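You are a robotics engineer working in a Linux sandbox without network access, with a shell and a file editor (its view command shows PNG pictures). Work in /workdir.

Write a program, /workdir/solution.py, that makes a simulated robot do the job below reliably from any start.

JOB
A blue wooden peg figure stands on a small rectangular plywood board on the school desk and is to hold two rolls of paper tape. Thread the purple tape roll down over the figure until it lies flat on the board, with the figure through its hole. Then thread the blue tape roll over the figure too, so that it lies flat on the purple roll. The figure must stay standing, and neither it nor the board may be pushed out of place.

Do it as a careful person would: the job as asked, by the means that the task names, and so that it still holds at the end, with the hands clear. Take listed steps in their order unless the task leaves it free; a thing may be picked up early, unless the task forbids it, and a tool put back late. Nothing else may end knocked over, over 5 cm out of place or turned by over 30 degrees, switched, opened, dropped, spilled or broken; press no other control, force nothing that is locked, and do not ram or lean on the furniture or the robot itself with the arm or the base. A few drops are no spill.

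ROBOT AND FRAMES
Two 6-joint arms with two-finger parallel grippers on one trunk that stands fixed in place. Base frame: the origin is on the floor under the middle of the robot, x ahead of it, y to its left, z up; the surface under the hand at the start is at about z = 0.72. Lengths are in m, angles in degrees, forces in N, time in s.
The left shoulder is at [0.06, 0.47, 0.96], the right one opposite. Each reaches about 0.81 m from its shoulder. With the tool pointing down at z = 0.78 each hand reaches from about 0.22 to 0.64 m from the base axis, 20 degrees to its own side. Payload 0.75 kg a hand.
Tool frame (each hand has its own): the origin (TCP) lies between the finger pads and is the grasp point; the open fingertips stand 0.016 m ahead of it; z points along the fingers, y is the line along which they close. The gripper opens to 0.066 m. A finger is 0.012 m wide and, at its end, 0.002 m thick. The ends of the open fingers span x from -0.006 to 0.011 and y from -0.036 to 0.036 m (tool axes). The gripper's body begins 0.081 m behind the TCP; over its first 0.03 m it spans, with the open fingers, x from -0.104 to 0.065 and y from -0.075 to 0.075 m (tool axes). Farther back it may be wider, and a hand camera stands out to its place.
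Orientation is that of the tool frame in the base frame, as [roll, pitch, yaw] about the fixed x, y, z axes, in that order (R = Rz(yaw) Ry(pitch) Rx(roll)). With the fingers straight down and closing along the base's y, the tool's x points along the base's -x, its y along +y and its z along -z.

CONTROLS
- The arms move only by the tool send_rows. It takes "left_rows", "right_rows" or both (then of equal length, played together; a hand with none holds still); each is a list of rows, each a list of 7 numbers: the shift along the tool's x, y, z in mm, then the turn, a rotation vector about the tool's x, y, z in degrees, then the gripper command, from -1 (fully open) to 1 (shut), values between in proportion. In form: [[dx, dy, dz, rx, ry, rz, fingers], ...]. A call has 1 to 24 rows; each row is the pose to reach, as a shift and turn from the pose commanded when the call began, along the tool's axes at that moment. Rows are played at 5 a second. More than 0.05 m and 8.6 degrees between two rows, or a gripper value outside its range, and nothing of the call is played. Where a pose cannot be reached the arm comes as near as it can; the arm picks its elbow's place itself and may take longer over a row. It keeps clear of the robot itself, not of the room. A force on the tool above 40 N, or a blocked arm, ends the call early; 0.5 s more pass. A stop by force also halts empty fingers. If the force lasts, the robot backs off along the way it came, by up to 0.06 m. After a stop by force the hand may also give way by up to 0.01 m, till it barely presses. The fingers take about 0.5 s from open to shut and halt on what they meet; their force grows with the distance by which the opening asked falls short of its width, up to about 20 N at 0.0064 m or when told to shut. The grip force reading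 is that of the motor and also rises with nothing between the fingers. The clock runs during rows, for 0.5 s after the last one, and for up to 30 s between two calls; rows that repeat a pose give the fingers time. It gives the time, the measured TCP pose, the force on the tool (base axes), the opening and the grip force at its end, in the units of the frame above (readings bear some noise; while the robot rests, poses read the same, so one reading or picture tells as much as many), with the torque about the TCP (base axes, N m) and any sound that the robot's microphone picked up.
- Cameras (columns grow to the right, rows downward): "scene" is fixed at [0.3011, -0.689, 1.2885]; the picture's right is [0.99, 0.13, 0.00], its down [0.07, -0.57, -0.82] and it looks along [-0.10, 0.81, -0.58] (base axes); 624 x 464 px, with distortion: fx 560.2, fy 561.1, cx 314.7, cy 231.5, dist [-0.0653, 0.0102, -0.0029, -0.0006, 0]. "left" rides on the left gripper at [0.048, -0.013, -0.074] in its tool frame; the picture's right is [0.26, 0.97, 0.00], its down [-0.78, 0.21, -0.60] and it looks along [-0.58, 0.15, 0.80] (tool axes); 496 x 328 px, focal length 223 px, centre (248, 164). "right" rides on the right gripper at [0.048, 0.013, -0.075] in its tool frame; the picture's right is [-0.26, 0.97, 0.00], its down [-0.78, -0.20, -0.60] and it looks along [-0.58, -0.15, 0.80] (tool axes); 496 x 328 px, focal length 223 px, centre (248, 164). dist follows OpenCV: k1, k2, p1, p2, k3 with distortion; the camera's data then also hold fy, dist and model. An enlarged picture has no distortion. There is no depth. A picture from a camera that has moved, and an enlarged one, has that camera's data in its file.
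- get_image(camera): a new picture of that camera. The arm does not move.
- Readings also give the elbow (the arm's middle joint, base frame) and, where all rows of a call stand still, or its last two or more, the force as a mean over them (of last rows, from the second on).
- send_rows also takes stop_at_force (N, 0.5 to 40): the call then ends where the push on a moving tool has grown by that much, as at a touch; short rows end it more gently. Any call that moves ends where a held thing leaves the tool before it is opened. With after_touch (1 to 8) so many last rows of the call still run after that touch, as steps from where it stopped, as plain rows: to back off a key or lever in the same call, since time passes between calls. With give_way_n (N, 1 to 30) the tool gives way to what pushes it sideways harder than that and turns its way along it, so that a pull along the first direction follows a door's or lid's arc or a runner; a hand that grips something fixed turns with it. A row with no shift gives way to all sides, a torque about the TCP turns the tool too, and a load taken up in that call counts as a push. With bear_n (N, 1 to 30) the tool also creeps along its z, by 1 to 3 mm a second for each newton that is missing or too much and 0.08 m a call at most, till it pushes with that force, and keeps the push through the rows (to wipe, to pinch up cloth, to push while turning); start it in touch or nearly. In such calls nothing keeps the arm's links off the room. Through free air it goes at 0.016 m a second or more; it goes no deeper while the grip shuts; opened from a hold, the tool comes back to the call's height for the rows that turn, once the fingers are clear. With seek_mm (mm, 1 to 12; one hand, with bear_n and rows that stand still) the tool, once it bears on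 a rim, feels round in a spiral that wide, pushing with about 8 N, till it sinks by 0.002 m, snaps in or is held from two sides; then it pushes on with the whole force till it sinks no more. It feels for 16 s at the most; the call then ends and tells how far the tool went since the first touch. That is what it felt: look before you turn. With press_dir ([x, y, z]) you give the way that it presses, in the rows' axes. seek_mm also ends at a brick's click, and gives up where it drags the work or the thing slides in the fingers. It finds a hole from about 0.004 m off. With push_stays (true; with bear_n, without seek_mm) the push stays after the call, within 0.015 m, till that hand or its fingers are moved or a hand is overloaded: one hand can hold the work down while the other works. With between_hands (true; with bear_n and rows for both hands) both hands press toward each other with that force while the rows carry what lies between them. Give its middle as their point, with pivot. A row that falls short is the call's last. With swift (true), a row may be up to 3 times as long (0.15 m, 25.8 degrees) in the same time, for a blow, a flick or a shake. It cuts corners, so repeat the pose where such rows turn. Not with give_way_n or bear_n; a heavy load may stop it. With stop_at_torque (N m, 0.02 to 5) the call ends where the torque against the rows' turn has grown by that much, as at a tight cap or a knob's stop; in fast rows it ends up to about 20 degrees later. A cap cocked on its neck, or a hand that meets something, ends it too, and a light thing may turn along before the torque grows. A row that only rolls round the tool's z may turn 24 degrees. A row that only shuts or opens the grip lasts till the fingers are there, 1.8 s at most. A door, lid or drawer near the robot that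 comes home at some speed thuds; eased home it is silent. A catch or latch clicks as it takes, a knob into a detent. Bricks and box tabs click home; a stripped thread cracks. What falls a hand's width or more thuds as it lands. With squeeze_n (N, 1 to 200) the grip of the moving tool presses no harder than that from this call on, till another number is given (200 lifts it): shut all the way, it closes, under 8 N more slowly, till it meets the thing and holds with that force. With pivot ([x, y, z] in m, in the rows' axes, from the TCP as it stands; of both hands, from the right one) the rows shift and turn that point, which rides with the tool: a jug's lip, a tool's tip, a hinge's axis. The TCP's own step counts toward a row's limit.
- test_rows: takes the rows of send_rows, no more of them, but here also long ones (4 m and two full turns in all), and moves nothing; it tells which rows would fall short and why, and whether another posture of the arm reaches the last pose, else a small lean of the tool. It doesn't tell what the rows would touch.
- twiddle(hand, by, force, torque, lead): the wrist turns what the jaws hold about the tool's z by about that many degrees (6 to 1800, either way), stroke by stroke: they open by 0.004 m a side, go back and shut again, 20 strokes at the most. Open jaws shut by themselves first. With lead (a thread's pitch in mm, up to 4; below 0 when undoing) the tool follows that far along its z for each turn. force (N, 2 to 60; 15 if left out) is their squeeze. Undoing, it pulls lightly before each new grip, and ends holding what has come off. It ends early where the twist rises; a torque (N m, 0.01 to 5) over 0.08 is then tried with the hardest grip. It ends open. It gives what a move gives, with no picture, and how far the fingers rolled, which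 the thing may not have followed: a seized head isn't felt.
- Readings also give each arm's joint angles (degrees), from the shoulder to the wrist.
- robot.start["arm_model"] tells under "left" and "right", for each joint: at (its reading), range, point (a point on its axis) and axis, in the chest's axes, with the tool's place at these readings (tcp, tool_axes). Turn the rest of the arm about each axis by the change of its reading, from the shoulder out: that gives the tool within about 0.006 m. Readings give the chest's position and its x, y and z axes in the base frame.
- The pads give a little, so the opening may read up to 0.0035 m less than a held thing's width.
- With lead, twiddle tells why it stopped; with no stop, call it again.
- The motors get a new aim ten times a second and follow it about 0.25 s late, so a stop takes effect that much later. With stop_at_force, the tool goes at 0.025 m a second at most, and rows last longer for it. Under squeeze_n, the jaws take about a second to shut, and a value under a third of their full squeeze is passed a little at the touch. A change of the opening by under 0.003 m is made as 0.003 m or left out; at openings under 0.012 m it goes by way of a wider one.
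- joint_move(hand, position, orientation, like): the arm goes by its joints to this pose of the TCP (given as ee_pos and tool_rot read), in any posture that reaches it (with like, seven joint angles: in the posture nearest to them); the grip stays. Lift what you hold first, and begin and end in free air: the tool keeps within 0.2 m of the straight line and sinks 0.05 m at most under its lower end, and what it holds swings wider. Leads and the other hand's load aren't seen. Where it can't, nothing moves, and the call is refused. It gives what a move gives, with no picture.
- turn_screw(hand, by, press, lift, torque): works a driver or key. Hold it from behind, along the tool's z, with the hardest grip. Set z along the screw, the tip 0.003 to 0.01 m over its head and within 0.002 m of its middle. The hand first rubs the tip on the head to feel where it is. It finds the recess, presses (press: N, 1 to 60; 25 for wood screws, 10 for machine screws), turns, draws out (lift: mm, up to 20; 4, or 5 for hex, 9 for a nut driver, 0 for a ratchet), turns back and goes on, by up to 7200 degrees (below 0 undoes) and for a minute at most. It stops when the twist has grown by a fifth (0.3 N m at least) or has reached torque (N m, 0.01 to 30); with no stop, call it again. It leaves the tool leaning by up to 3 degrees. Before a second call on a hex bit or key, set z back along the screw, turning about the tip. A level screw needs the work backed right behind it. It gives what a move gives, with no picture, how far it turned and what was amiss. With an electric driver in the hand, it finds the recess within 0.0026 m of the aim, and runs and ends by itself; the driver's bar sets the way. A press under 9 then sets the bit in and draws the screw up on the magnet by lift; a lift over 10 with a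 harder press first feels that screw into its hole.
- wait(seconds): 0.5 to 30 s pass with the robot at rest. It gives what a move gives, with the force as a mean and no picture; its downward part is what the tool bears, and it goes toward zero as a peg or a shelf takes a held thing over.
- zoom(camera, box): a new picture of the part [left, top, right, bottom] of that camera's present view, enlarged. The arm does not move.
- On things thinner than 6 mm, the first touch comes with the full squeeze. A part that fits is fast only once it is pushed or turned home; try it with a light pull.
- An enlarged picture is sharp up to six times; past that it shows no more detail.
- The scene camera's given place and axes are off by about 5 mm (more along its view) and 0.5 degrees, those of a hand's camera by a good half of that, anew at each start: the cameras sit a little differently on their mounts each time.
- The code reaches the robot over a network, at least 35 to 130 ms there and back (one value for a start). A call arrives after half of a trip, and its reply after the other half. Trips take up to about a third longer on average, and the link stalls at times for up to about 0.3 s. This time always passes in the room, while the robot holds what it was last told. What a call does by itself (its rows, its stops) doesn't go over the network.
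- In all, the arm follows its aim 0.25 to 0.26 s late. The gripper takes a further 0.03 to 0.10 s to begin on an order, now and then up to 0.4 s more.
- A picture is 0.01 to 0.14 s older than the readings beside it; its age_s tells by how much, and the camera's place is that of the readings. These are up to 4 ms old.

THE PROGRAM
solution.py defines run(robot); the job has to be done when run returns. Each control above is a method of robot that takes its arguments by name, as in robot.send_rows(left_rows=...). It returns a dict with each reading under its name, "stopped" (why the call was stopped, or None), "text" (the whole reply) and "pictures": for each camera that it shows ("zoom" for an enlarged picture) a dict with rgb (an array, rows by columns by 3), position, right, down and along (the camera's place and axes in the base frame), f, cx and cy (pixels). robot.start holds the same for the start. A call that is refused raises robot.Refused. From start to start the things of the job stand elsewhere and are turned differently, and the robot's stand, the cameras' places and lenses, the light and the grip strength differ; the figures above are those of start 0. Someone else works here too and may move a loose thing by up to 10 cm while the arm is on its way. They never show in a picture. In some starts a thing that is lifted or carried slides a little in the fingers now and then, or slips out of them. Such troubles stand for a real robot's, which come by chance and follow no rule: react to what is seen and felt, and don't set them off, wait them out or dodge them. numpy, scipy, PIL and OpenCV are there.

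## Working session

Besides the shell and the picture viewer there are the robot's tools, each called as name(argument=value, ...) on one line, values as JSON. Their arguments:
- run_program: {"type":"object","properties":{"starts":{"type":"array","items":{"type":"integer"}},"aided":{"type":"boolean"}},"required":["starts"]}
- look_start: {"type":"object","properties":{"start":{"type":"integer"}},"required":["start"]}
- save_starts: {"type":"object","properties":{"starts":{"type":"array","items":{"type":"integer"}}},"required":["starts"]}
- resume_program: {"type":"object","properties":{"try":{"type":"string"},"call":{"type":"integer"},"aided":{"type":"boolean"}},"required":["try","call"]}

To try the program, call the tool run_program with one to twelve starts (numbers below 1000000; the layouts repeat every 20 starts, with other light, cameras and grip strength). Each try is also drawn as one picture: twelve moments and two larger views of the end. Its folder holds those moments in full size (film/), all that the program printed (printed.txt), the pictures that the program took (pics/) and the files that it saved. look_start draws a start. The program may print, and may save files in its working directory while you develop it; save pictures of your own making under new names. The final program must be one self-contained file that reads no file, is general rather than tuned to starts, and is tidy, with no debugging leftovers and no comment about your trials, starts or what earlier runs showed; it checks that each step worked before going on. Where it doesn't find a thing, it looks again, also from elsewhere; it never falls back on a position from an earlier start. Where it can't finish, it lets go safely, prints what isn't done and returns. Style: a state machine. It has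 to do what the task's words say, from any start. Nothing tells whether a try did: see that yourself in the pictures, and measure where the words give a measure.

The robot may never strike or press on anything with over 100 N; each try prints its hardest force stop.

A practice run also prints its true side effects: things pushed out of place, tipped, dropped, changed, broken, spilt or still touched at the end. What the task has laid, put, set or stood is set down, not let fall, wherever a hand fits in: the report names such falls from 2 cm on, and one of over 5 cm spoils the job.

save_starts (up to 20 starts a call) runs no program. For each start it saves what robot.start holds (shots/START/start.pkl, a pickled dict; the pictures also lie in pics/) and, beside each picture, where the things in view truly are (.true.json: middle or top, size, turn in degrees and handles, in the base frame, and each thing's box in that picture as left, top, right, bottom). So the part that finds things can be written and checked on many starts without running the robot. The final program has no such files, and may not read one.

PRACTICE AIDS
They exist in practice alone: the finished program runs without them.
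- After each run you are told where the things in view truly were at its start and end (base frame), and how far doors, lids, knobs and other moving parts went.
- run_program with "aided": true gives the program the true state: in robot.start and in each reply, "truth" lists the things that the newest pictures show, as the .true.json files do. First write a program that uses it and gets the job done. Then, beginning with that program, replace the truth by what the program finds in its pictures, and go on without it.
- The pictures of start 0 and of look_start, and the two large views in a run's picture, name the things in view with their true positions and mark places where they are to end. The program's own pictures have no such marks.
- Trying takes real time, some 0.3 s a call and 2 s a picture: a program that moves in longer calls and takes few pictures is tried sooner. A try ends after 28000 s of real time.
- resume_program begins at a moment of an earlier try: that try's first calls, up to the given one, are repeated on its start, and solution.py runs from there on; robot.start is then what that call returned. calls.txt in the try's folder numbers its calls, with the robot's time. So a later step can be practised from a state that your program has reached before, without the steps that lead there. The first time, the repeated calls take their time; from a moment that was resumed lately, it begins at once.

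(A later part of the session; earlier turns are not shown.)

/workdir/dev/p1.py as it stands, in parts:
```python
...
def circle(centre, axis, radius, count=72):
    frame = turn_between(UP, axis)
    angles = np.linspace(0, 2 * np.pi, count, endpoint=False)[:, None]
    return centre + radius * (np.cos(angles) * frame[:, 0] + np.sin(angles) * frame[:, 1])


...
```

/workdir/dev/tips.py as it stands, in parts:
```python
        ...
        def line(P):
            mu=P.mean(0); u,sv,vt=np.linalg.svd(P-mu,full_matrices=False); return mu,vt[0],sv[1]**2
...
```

View /workdir/pics/s.png

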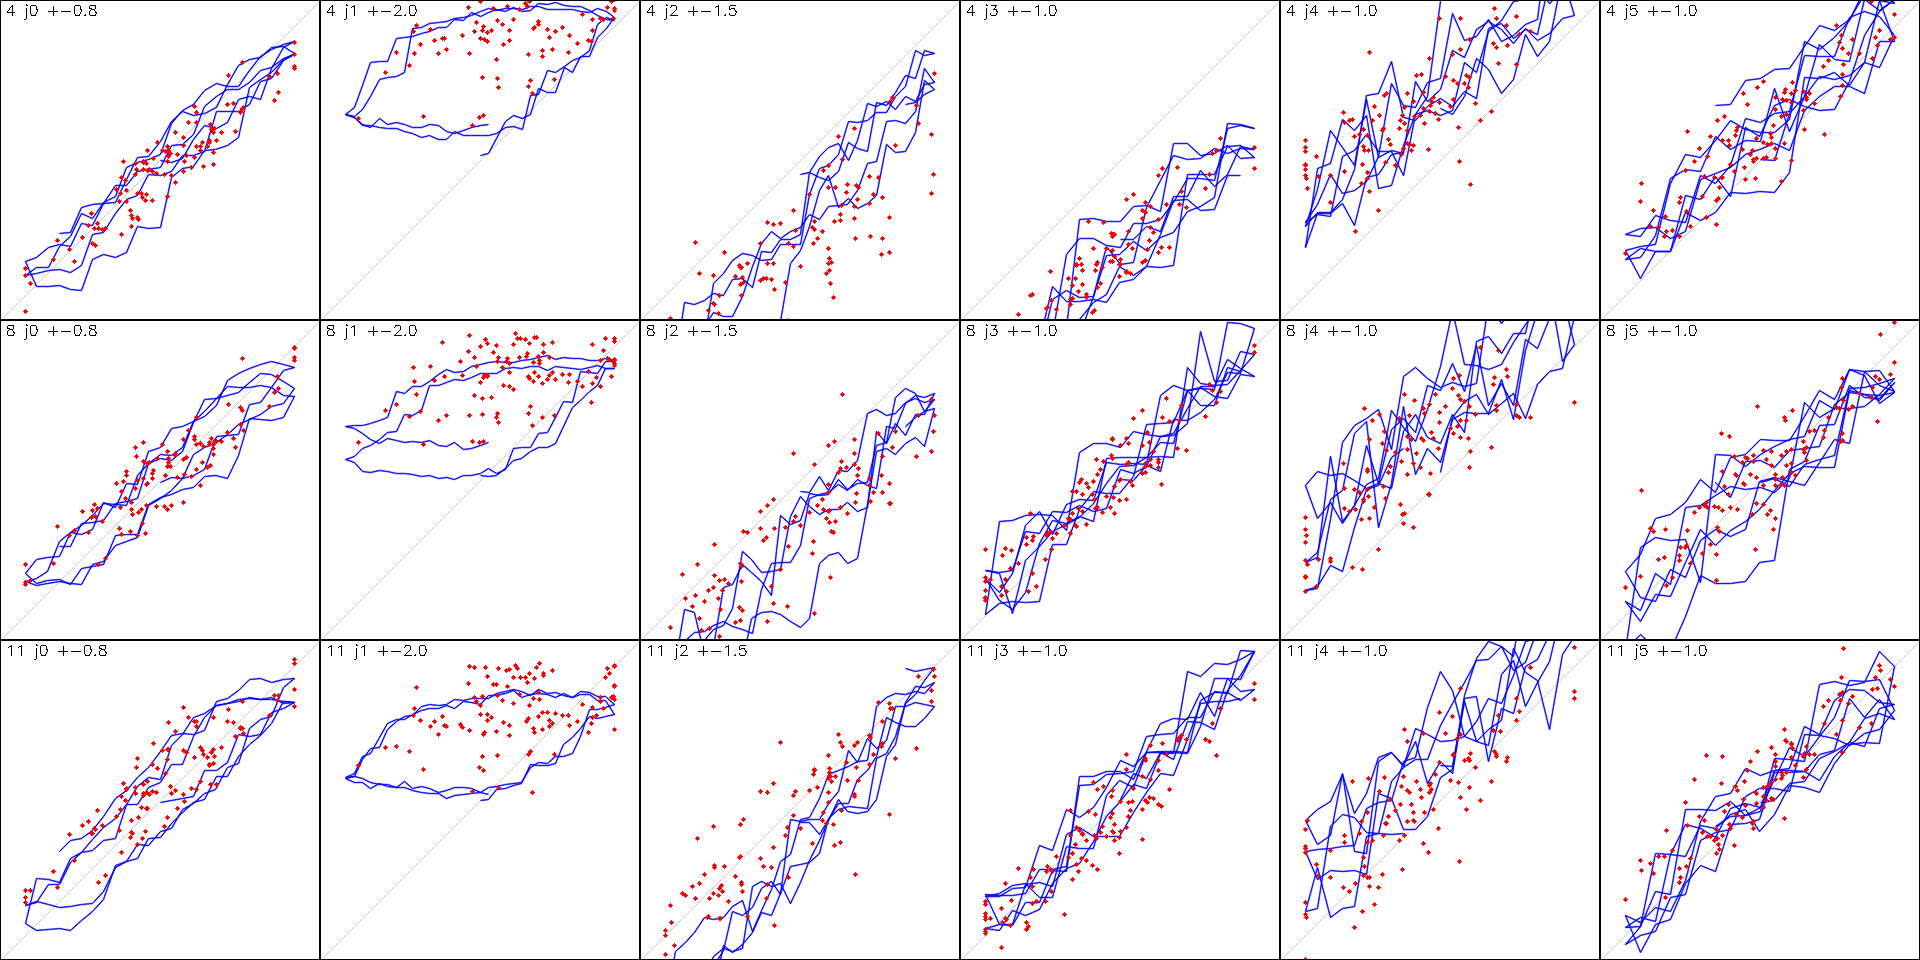

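```bash
cd /workdir && cat > dev/an3.py <<'E'
import pickle,numpy as np,cv2,sys
np.set_printoptions(precision=2,suppress=True,linewidth=220,sign=' ',floatmode='fixed')
L=pickle.load(open(f'runs/006_start11/log.pkl','rb'))
A=np.degrees([l['aim'] for l in L]); Q=np.degrees([l['q'] for l in L]); G=np.degrees([l['ang'] for l in L]); tags=np.array([l['tag'] for l in L])
print(A[0]); print('ik-read',(Q-G).mean(0),(Q-G).std(0))
for i in list(range(0,50))+list(range(130,160)): print(tags[i],'aim',A[i]-A[0],'ik',Q[i]-A[0],'read',G[i]-A[0],np.array(L[i]['F']).round(0))
E
python dev/an3.py
```

```text
[47.88 48.80 53.92  0.35 59.79 -0.14]
ik-read [ 0.00 -0.03  0.04  0.02 -0.05  0.01] [ 0.03  0.04  0.07  0.04  0.06  0.05]
tri aim [ 0.00  0.00  0.00  0.00  0.00  0.00] ik [-0.02 -0.01 -0.25  0.00  0.26 -0.02] read [ 0.02  0.00 -0.22 -0.05  0.21  0.04] [-11.00 -11.00  -0.00]
tri aim [ 0.07  0.12  0.11  0.10  0.09  0.11] ik [-0.00  0.00 -0.26  0.20  0.25 -0.01] read [ 0.02  0.00 -0.22  0.15  0.21  0.04] [-7.00 -8.00  1.00]
tri aim [ 0.13  0.25  0.21  0.20  0.18  0.22] ik [ 0.01  0.15 -0.39  0.16  0.73  0.12] read [ 0.02  0.10 -0.32  0.15  0.71  0.04] [ -9.00 -10.00   1.00]
tri aim [ 0.20  0.38  0.32  0.30  0.27  0.33] ik [ 0.02  0.18 -0.22  0.35  0.44  0.13] read [ 0.02  0.10 -0.22  0.35  0.41  0.14] [ 5.00  6.00  5.00]
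tri aim [ 0.27  0.50  0.43  0.40  0.36  0.44] ik [ 0.17  0.21 -0.04  0.30  0.52  0.31] read [ 0.22  0.20 -0.12  0.25  0.61  0.34] [ 5.00  5.00  4.00]
tri aim [ 0.33  0.62  0.54  0.50  0.45  0.56] ik [ 0.17  0.24 -0.04  0.58  0.59  0.36] read [ 0.22  0.20 -0.02  0.55  0.61  0.34] [ 3.00  3.00  5.00]
tri aim [ 0.40  0.75  0.64  0.60  0.55  0.67] ik [ 0.23  0.53  0.23  0.58  1.13  0.42] read [ 0.22  0.50  0.28  0.55  1.11  0.44] [-14.00 -18.00   0.00]
tri aim [ 0.47  0.88  0.75  0.70  0.64  0.78] ik [ 0.39  0.51  0.33  0.53  0.95  0.61] read [ 0.42  0.50  0.38  0.55  1.01  0.64] [ 5.00  3.00  3.00]
tri aim [ 0.53  1.00  0.86  0.80  0.73  0.89] ik [ 0.38  0.51  0.49  0.81  0.89  0.65] read [ 0.42  0.50  0.38  0.75  1.01  0.64] [ 4.00  4.00  6.00]
tri aim [ 0.60  1.12  0.96  0.90  0.82  1.00] ik [ 0.39  0.54  0.92  0.93  0.52  0.60] read [ 0.42  0.60  0.88  0.85  0.61  0.64] [ 2.00  2.00  4.00]
tri aim [ 0.67  1.25  1.07  1.00  0.91  0.89] ik [ 0.52  0.83  0.87  1.10  1.08  0.75] read [ 0.52  0.90  0.78  1.05  1.11  0.84] [-11.00 -12.00   1.00]
tri aim [ 0.73  1.37  1.18  0.90  1.00  0.78] ik [ 0.55  0.94  0.82  1.04  1.23  0.61] read [ 0.52  0.90  0.78  0.95  1.31  0.64] [-10.00 -13.00   2.00]
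tri aim [ 0.80  1.50  1.29  0.80  0.91  0.67] ik [ 0.58  1.06  0.82  1.01  1.29  0.76] read [ 0.62  1.00  0.88  0.95  1.31  0.74] [ 6.00  5.00  5.00]
tri aim [ 0.73  1.62  1.39  0.70  0.82  0.56] ik [ 0.57  1.24  0.91  1.01  1.24  0.37] read [ 0.62  1.30  0.88  0.95  1.31  0.44] [-7.00 -8.00  3.00]
tri aim [ 0.67  1.75  1.50  0.60  0.73  0.44] ik [ 0.61  1.21  1.05  0.92  1.04  0.34] read [ 0.62  1.30  0.88  0.95  1.21  0.34] [ 3.00  2.00  5.00]
tri aim [ 0.60  1.87  1.39  0.50  0.64  0.33] ik [ 0.60  1.24  1.07  0.95  0.99  0.21] read [ 0.62  1.30  0.88  0.95  1.11  0.14] [ 2.00  3.00  5.00]
tri aim [ 0.53  2.00  1.29  0.40  0.55  0.22] ik [ 0.61  1.27  1.09  0.35  0.64  0.22] read [ 0.62  1.30  0.98  0.35  0.71  0.14] [ 4.00  4.00  5.00]
tri aim [ 0.47  1.87  1.18  0.30  0.45  0.11] ik [ 0.60  1.49  1.04  0.35  0.68  0.22] read [ 0.52  1.50  0.98  0.35  0.81  0.14] [-13.00 -15.00   1.00]
tri aim [ 0.40  1.75  1.07  0.20  0.36  0.00] ik [ 0.57  1.48  1.04  0.36  0.29  0.18] read [ 0.52  1.50  0.88  0.25  0.41  0.14] [ 3.00  5.00  4.00]
tri aim [ 0.33  1.62  0.96  0.10  0.27 -0.11] ik [ 0.56  1.57  0.66  0.25  0.77  0.23] read [ 0.52  1.60  0.68  0.25  0.81  0.14] [-17.00 -18.00   0.00]
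tri aim [ 0.27  1.50  0.86  0.00  0.18 -0.22] ik [ 0.49  1.57  0.57  0.29  0.76  0.05] read [ 0.52  1.60  0.58  0.25  0.81  0.14] [-16.00 -16.00   0.00]
tri aim [ 0.20  1.37  0.75 -0.10  0.09 -0.33] ik [ 0.38  1.53  0.68  0.10  0.20  0.03] read [ 0.42  1.60  0.58  0.05  0.31  0.04] [-3.00 -2.00  1.00]
tri aim [ 0.13  1.25  0.64 -0.20  0.00 -0.44] ik [ 0.21  1.59  0.42 -0.05  0.29 -0.16] read [ 0.22  1.60  0.48 -0.05  0.31 -0.16] [ 4.00  6.00  2.00]
tri aim [ 0.07  1.12  0.54 -0.30 -0.09 -0.56] ik [ 0.21  1.53  0.55 -0.13  0.12 -0.60] read [ 0.22  1.60  0.48 -0.15  0.21 -0.56] [ 0.00  1.00  2.00]
tri aim [ 0.00  1.00  0.43 -0.40 -0.18 -0.67] ik [ 0.10  1.57  0.09 -0.07  0.44 -0.83] read [ 0.12  1.60  0.08 -0.15  0.51 -0.76] [-13.00 -14.00  -2.00]
tri aim [-0.07  0.88  0.32 -0.50 -0.27 -0.78] ik [ 0.08  1.58 -0.04 -0.37  0.26 -0.80] read [ 0.12  1.60 -0.02 -0.45  0.31 -0.76] [-1.00 -0.00 -1.00]
tri aim [-0.13  0.75  0.21 -0.60 -0.36 -0.89] ik [-0.03  1.57 -0.21 -0.34  0.35 -0.91] read [ 0.02  1.60 -0.32 -0.45  0.41 -0.86] [-12.00 -13.00  -3.00]
tri aim [-0.20  0.62  0.11 -0.70 -0.45 -1.00] ik [-0.03  1.53 -0.21 -0.65  0.28 -0.86] read [-0.08  1.60 -0.32 -0.75  0.31 -0.86] [-2.00 -2.00 -3.00]
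tri aim [-0.27  0.50  0.00 -0.80 -0.55 -0.89] ik [-0.23  1.62 -0.24 -0.66 -0.40 -1.13] read [-0.18  1.60 -0.12 -0.75 -0.49 -1.06] [ 13.00  15.00   0.00]
tri aim [-0.33  0.38 -0.11 -0.90 -0.64 -0.78] ik [-0.24  1.59 -0.22 -0.72 -0.38 -0.93] read [-0.28  1.60 -0.12 -0.75 -0.39 -0.86] [-1.00 -1.00 -4.00]
tri aim [-0.40  0.25 -0.21 -1.00 -0.73 -0.67] ik [-0.30  1.55 -1.06 -0.72  0.20 -0.89] read [-0.38  1.60 -1.02 -0.75  0.31 -0.86] [-7.00 -8.00 -4.00]
tri aim [-0.47  0.12 -0.32 -0.90 -0.82 -0.56] ik [-0.31  1.56 -0.91 -0.69 -0.27 -0.62] read [-0.38  1.50 -0.82 -0.75 -0.29 -0.66] [ 5.00  7.00 -2.00]
tri aim [-0.53  0.00 -0.43 -0.80 -0.91 -0.44] ik [-0.35  1.43 -0.99 -0.63 -0.33 -0.49] read [-0.38  1.50 -1.12 -0.75 -0.19 -0.46] [10.00 12.00 -2.00]
tri aim [-0.60 -0.12 -0.54 -0.70 -1.00 -0.33] ik [-0.49  1.46 -1.20 -0.62 -0.15 -0.53] read [-0.48  1.50 -1.32 -0.75  0.01 -0.46] [-7.00 -8.00 -5.00]
tri aim [-0.67 -0.25 -0.64 -0.60 -0.91 -0.22] ik [-0.47  1.46 -1.29 -0.72 -0.07 -0.19] read [-0.48  1.50 -1.32 -0.75  0.01 -0.26] [ 1.00  2.00 -5.00]
tri aim [-0.73 -0.38 -0.75 -0.50 -0.82 -0.11] ik [-0.47  1.37 -1.25 -0.73 -0.01 -0.18] read [-0.48  1.50 -1.42 -0.75  0.11 -0.26] [-5.00 -6.00 -6.00]
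tri aim [-0.80 -0.50 -0.86 -0.40 -0.73 -0.00] ik [-0.73  1.40 -1.68 -0.34  0.19 -0.15] read [-0.78  1.50 -1.82 -0.35  0.31 -0.16] [ 2.00  3.00 -5.00]
tri aim [-0.73 -0.62 -0.96 -0.30 -0.64  0.11] ik [-0.77  1.37 -1.86 -0.36 -0.10  0.20] read [-0.78  1.40 -1.92 -0.45  0.01  0.24] [19.00 20.00 -2.00]
tri aim [-0.67 -0.75 -1.07 -0.20 -0.55  0.22] ik [-0.77  1.36 -1.90 -0.36  0.05  0.21] read [-0.78  1.40 -1.92 -0.45  0.11  0.24] [ 6.00  6.00 -6.00]
tri aim [-0.60 -0.88 -1.18 -0.10 -0.45  0.33] ik [-0.76  1.33 -1.94  0.03  0.32  0.21] read [-0.78  1.40 -2.02  0.05  0.31  0.24] [ 5.00  5.00 -6.00]
tri aim [-0.53 -1.00 -1.29 -0.00 -0.36  0.44] ik [-0.78  1.27 -2.03  0.15  0.35  0.14] read [-0.78  1.30 -2.02  0.05  0.31  0.24] [17.00 18.00 -4.00]
tri aim [-0.47 -1.12 -1.39  0.10 -0.27  0.56] ik [-0.72  1.19 -1.94  0.09  0.25  0.32] read [-0.68  1.20 -2.02  0.05  0.31  0.34] [ 6.00  7.00 -7.00]
tri aim [-0.40 -1.25 -1.50  0.20 -0.18  0.67] ik [-0.67  1.20 -2.25  0.35  0.54  0.43] read [-0.68  1.20 -2.22  0.35  0.51  0.34] [ 1.00  0.00 -8.00]
tri aim [-0.33 -1.38 -1.39  0.30 -0.09  0.78] ik [-0.59  1.13 -2.23  0.36  0.49  0.40] read [-0.58  1.20 -2.22  0.35  0.51  0.34] [11.00 11.00 -6.00]
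tri aim [-0.27 -1.50 -1.29  0.40  0.00  0.89] ik [-0.39  0.93 -2.18  0.36  0.43  0.68] read [-0.38  0.90 -2.22  0.35  0.51  0.64] [18.00 18.00 -3.00]
tri aim [-0.20 -1.63 -1.18  0.50  0.09  1.00] ik [-0.37  0.69 -1.94  0.36  0.44  0.71] read [-0.38  0.70 -1.92  0.35  0.51  0.64] [22.00 24.00 -2.00]
tri aim [-0.13 -1.75 -1.07  0.60  0.18  0.89] ik [-0.35  0.65 -1.94  0.74  0.47  0.73] read [-0.38  0.60 -1.92  0.75  0.51  0.64] [15.00 15.00 -4.00]
tri aim [-0.07 -1.88 -0.96  0.70  0.27  0.78] ik [-0.23  0.40 -1.75  0.80  0.44  0.81] read [-0.18  0.40 -1.82  0.75  0.51  0.94] [20.00 21.00 -3.00]
tri aim [ 0.00 -2.00 -0.86  0.80  0.36  0.67] ik [-0.22  0.34 -1.65  0.80  0.40  0.82] read [-0.18  0.40 -1.72  0.75  0.51  0.94] [18.00 20.00 -4.00]
tri aim [ 0.07 -1.88 -0.75  0.90  0.45  0.56] ik [-0.14  0.34 -1.69  0.74  0.93  0.74] read [-0.18  0.40 -1.72  0.75  0.91  0.64] [13.00 12.00 -4.00]
rnd aim [ 0.05 -0.12  0.43  0.05 -0.24  0.16] ik [-0.11  0.12  0.73  0.34 -0.16  0.20] read [-0.08  0.10  0.78  0.35 -0.19  0.14] [-13.00 -15.00  -2.00]
hold aim [ 0.05 -0.12  0.43  0.05 -0.24  0.16] ik [-0.09  0.11  0.68  0.33 -0.20  0.22] read [-0.08  0.10  0.68  0.35 -0.19  0.14] [ -9.00 -13.00  -3.00]
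rnd aim [ 0.50  0.78 -0.22 -0.54 -0.43  0.12] ik [ 0.39  0.12  0.64 -0.50 -0.55  0.34] read [ 0.42  0.10  0.58 -0.55 -0.49  0.34] [-16.00 -19.00   0.00]
rnd aim [-0.54  0.27 -0.97 -0.65 -0.50 -0.07] ik [-0.21  0.19 -0.29 -0.77 -0.30  0.28] read [-0.18  0.20 -0.22 -0.75 -0.39  0.24] [-13.00 -15.00  -1.00]
rnd aim [-0.18  1.10 -0.67  0.22 -0.60  0.11] ik [-0.23  0.68 -0.63  0.02 -0.25  0.25] read [-0.18  0.70 -0.62 -0.05 -0.29  0.24] [-17.00 -20.00  -1.00]
rnd aim [ 0.22  0.75 -0.90 -0.28 -0.57  0.17] ik [ 0.06  0.72 -0.99 -0.25 -0.43  0.19] read [ 0.02  0.70 -1.02 -0.25 -0.39  0.24] [ 3.00  2.00  3.00]
rnd aim [-0.23  0.26 -0.65  0.07 -0.24  0.26] ik [ 0.02  0.66 -0.92 -0.08  0.07  0.25] read [ 0.02  0.70 -1.02 -0.15  0.11  0.34] [-4.00 -4.00 -1.00]
hold aim [-0.23  0.26 -0.65  0.07 -0.24  0.26] ik [ 0.00  0.66 -0.91 -0.11  0.05  0.34] read [ 0.02  0.70 -1.02 -0.15  0.11  0.34] [-2.00 -0.00 -0.00]
rnd aim [-0.37  0.04  0.14  0.72 -0.71  0.84] ik [-0.06  0.64 -0.48  0.33 -0.27  0.82] read [-0.08  0.70 -0.62  0.25 -0.19  0.84] [  9.00  10.00   2.00]
rnd aim [ 0.26  0.73  0.26  0.29  0.23  1.00] ik [ 0.27  0.68 -0.14  0.29  0.35  1.36] read [ 0.22  0.70 -0.22  0.25  0.41  1.34] [-6.00 -8.00  1.00]
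rnd aim [ 0.80  1.62  0.40 -0.37  0.14  0.90] ik [ 0.66  1.00  0.27 -0.08  0.13  0.96] read [ 0.72  1.00  0.18 -0.15  0.21  1.04] [ 1.00 -1.00  5.00]
rnd aim [ 0.02  1.33  0.53  0.09 -0.45  0.24] ik [ 0.30  1.11  0.22 -0.01  0.06  0.39] read [ 0.32  1.10  0.18 -0.05  0.11  0.44] [-2.00 -1.00  3.00]
rnd aim [-0.15 -0.26  1.49 -0.17 -0.12  0.03] ik [ 0.04  1.07  1.45  0.08 -0.32  0.10] read [ 0.02  1.10  1.38  0.05 -0.19  0.14] [16.00 17.00 -2.00]
hold aim [-0.15 -0.26  1.49 -0.17 -0.12  0.03] ik [ 0.03  1.10  1.37  0.08 -0.17  0.08] read [ 0.02  1.10  1.38  0.05 -0.19  0.14] [13.00 16.00 -1.00]
rnd aim [ 0.48  1.03  1.32 -1.00 -0.05  0.32] ik [ 0.42  1.10  1.37 -0.98 -0.07  0.32] read [ 0.42  1.10  1.38 -0.95  0.01  0.24] [ -9.00 -10.00  -1.00]
rnd aim [ 0.65  0.06  1.50 -1.00 -0.33  0.62] ik [ 0.50  1.01  1.38 -0.89 -0.08  0.36] read [ 0.52  1.10  1.28 -0.95  0.01  0.34] [11.00 11.00 -1.00]
rnd aim [ 0.41  1.84  1.03 -0.88 -0.37 -0.12] ik [ 0.54  1.36  1.03 -1.09  0.01  0.01] read [ 0.52  1.40  1.08 -1.05  0.01 -0.06] [-18.00 -20.00   0.00]
rnd aim [-0.22  1.67  1.01  0.05 -0.56  0.69] ik [ 0.10  1.38  1.02 -0.21 -0.49  0.77] read [ 0.02  1.40  0.88 -0.15 -0.39  0.64] [-5.00 -5.00  3.00]
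rnd aim [-0.23  2.00  0.31 -0.30 -0.22  0.88] ik [-0.05  1.70  0.24 -0.23  0.05  0.83] read [-0.08  1.80  0.08 -0.35  0.21  0.94] [-18.00 -20.00   1.00]
hold aim [-0.23  2.00  0.31 -0.30 -0.22  0.88] ik [-0.03  1.77  0.08 -0.38  0.15  1.03] read [-0.08  1.80 -0.02 -0.35  0.21  0.94] [-16.00 -18.00   0.00]
rnd aim [-0.08  0.67 -0.72 -0.81  0.09  0.97] ik [-0.05  1.83 -0.85 -0.75  0.62  0.90] read [-0.08  1.80 -0.82 -0.75  0.61  0.94] [-8.00 -9.00 -5.00]
rnd aim [-0.11 -0.56  0.16 -1.00 -0.27  0.86] ik [-0.04  1.24  0.33 -0.75 -0.26  0.91] read [-0.08  1.30  0.28 -0.75 -0.19  0.94] [20.00 23.00 -2.00]
rnd aim [-0.80  0.01 -0.30 -0.55 -0.19  0.61] ik [-0.54  1.28  0.18 -0.75 -0.16  0.91] read [-0.58  1.30  0.18 -0.75 -0.19  0.84] [-3.00 -0.00 -6.00]
rnd aim [-0.23 -0.68  0.78 -0.00  0.26  0.89] ik [-0.31  1.17  0.39 -0.28  0.24  1.00] read [-0.28  1.20  0.28 -0.35  0.31  1.04] [19.00 19.00 -4.00]
rnd aim [ 0.15  0.35  0.52 -0.64  0.10  0.19] ik [-0.01  1.16  0.42 -0.52  0.33  0.44] read [ 0.02  1.20  0.38 -0.55  0.41  0.44] [-3.00 -3.00 -1.00]
hold aim [ 0.15  0.35  0.52 -0.64  0.10  0.19] ik [ 0.02  1.17  0.32 -0.53  0.42  0.48] read [ 0.02  1.20  0.28 -0.65  0.41  0.44] [-2.00 -2.00 -2.00]
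rnd aim [-0.42  0.44 -0.07 -0.85 -0.41  0.23] ik [-0.13  1.12 -0.17 -0.88  0.17  0.32] read [-0.08  1.20 -0.32 -0.85  0.21  0.34] [-8.00 -8.00 -2.00]
rnd aim [-0.13  1.46 -0.05 -0.04  0.38  0.66] ik [-0.11  1.17  0.10 -0.30  0.14  0.72] read [-0.08  1.20  0.08 -0.25  0.21  0.64] [ 6.00  5.00  3.00]
rnd aim [-0.80  1.98  0.20  0.17  0.40  0.57] ik [-0.61  1.54  0.13  0.17  0.52  0.49] read [-0.68  1.60  0.08  0.25  0.51  0.44] [-12.00 -11.00   2.00]
rnd aim [-0.37  0.87 -1.17  0.05 -0.12  0.83] ik [-0.49  1.60 -1.10  0.23  0.50  0.57] read [-0.48  1.60 -1.12  0.15  0.51  0.64] [ -9.00 -11.00  -1.00]
```

```bash
cd /workdir && cat > dev/an4.py <<'E'
import pickle,numpy as np,cv2,sys
from scipy.optimize import least_squares
np.set_printoptions(precision=2,suppress=True,linewidth=220,sign=' ',floatmode='fixed')
W=320; rowsim=[]
for st in (4,8,11):
    L=pickle.load(open(f'runs/006_start{st}/log.pkl','rb'))
    A=np.degrees([l['aim'] for l in L]); Q=np.degrees([l['q'] for l in L]); tags=np.array([l['tag'] for l in L])[1:]
    ims=[]
    for j in range(6):
        e=A[1:,j]-Q[:-1,j]; d=np.diff(Q[:,j])
        def f(p,e): x=e-p[0]; return np.sign(x)*np.maximum(abs(x)-p[1],0)*p[2]
        r=least_squares(lambda p:f(p,e)-d,[e.mean(),0.5 if j==1 else .1,1]); res=f(r.x,e)-d
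        print(st,j,'bias,trail,gain',r.x,'rms',res.std().round(2),'autocorr',np.corrcoef(res[1:],res[:-1])[0,1].round(2))
        im=np.full((W,W,3),255,np.uint8); s=W/2/(2.5 if j==1 else 1.3); e=e-r.x[0]
        cv2.line(im,(0,W),(W,0),(200,200,200)); cv2.line(im,(0,W//2),(W,W//2),(200,200,200))
        for x,y,t in zip(e,d,tags): cv2.circle(im,(int(W/2+x*s),int(W/2-y*s)),2,{'tri':(255,0,0),'rnd':(0,0,255),'hold':(0,160,0)}[t],-1)
        cv2.putText(im,f'{st} j{j}',(5,15),0,0.5,(0,0,0)); cv2.rectangle(im,(0,0),(W-1,W-1),(0,0,0)); ims.append(im)
    rowsim.append(np.hstack(ims))
cv2.imwrite('pics/s.png',np.vstack(rowsim))
E
python dev/an4.py
```

```text
4 0 bias,trail,gain [ 0.06  0.12  0.92] rms 0.06 autocorr 0.3
4 1 bias,trail,gain [-1.45  1.35  1.06] rms 0.1 autocorr 0.14
4 2 bias,trail,gain [ 0.91  0.34  0.75] rms 0.25 autocorr 0.23
4 3 bias,trail,gain [ 0.68  0.15  1.01] rms 0.14 autocorr 0.07
4 4 bias,trail,gain [-0.57  0.12  0.67] rms 0.21 autocorr 0.09
4 5 bias,trail,gain [-0.20  0.14  0.80] rms 0.14 autocorr 0.05
8 0 bias,trail,gain [-0.00  0.14  0.88] rms 0.06 autocorr 0.28
8 1 bias,trail,gain [-1.06  1.15  0.53] rms 0.1 autocorr 0.14
8 2 bias,trail,gain [ 0.59  0.18  0.72] rms 0.26 autocorr 0.3
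8 3 bias,trail,gain [-0.07  0.10  0.93] rms 0.14 autocorr -0.0
8 4 bias,trail,gain [-0.42  0.11  0.73] rms 0.23 autocorr 0.04
8 5 bias,trail,gain [-0.00  0.17  0.81] rms 0.16 autocorr 0.03
11 0 bias,trail,gain [-0.04  0.19  0.97] rms 0.06 autocorr 0.34
11 1 bias,trail,gain [-0.91  1.25  0.59] rms 0.09 autocorr 0.11
11 2 bias,trail,gain [ 0.31  0.20  0.71] rms 0.26 autocorr 0.22
11 3 bias,trail,gain [-0.00  0.13  0.94] rms 0.13 autocorr 0.15
11 4 bias,trail,gain [-0.27  0.18  0.82] rms 0.24 autocorr 0.04
11 5 bias,trail,gain [-0.06  0.11  0.84] rms 0.15 autocorr 0.11
```

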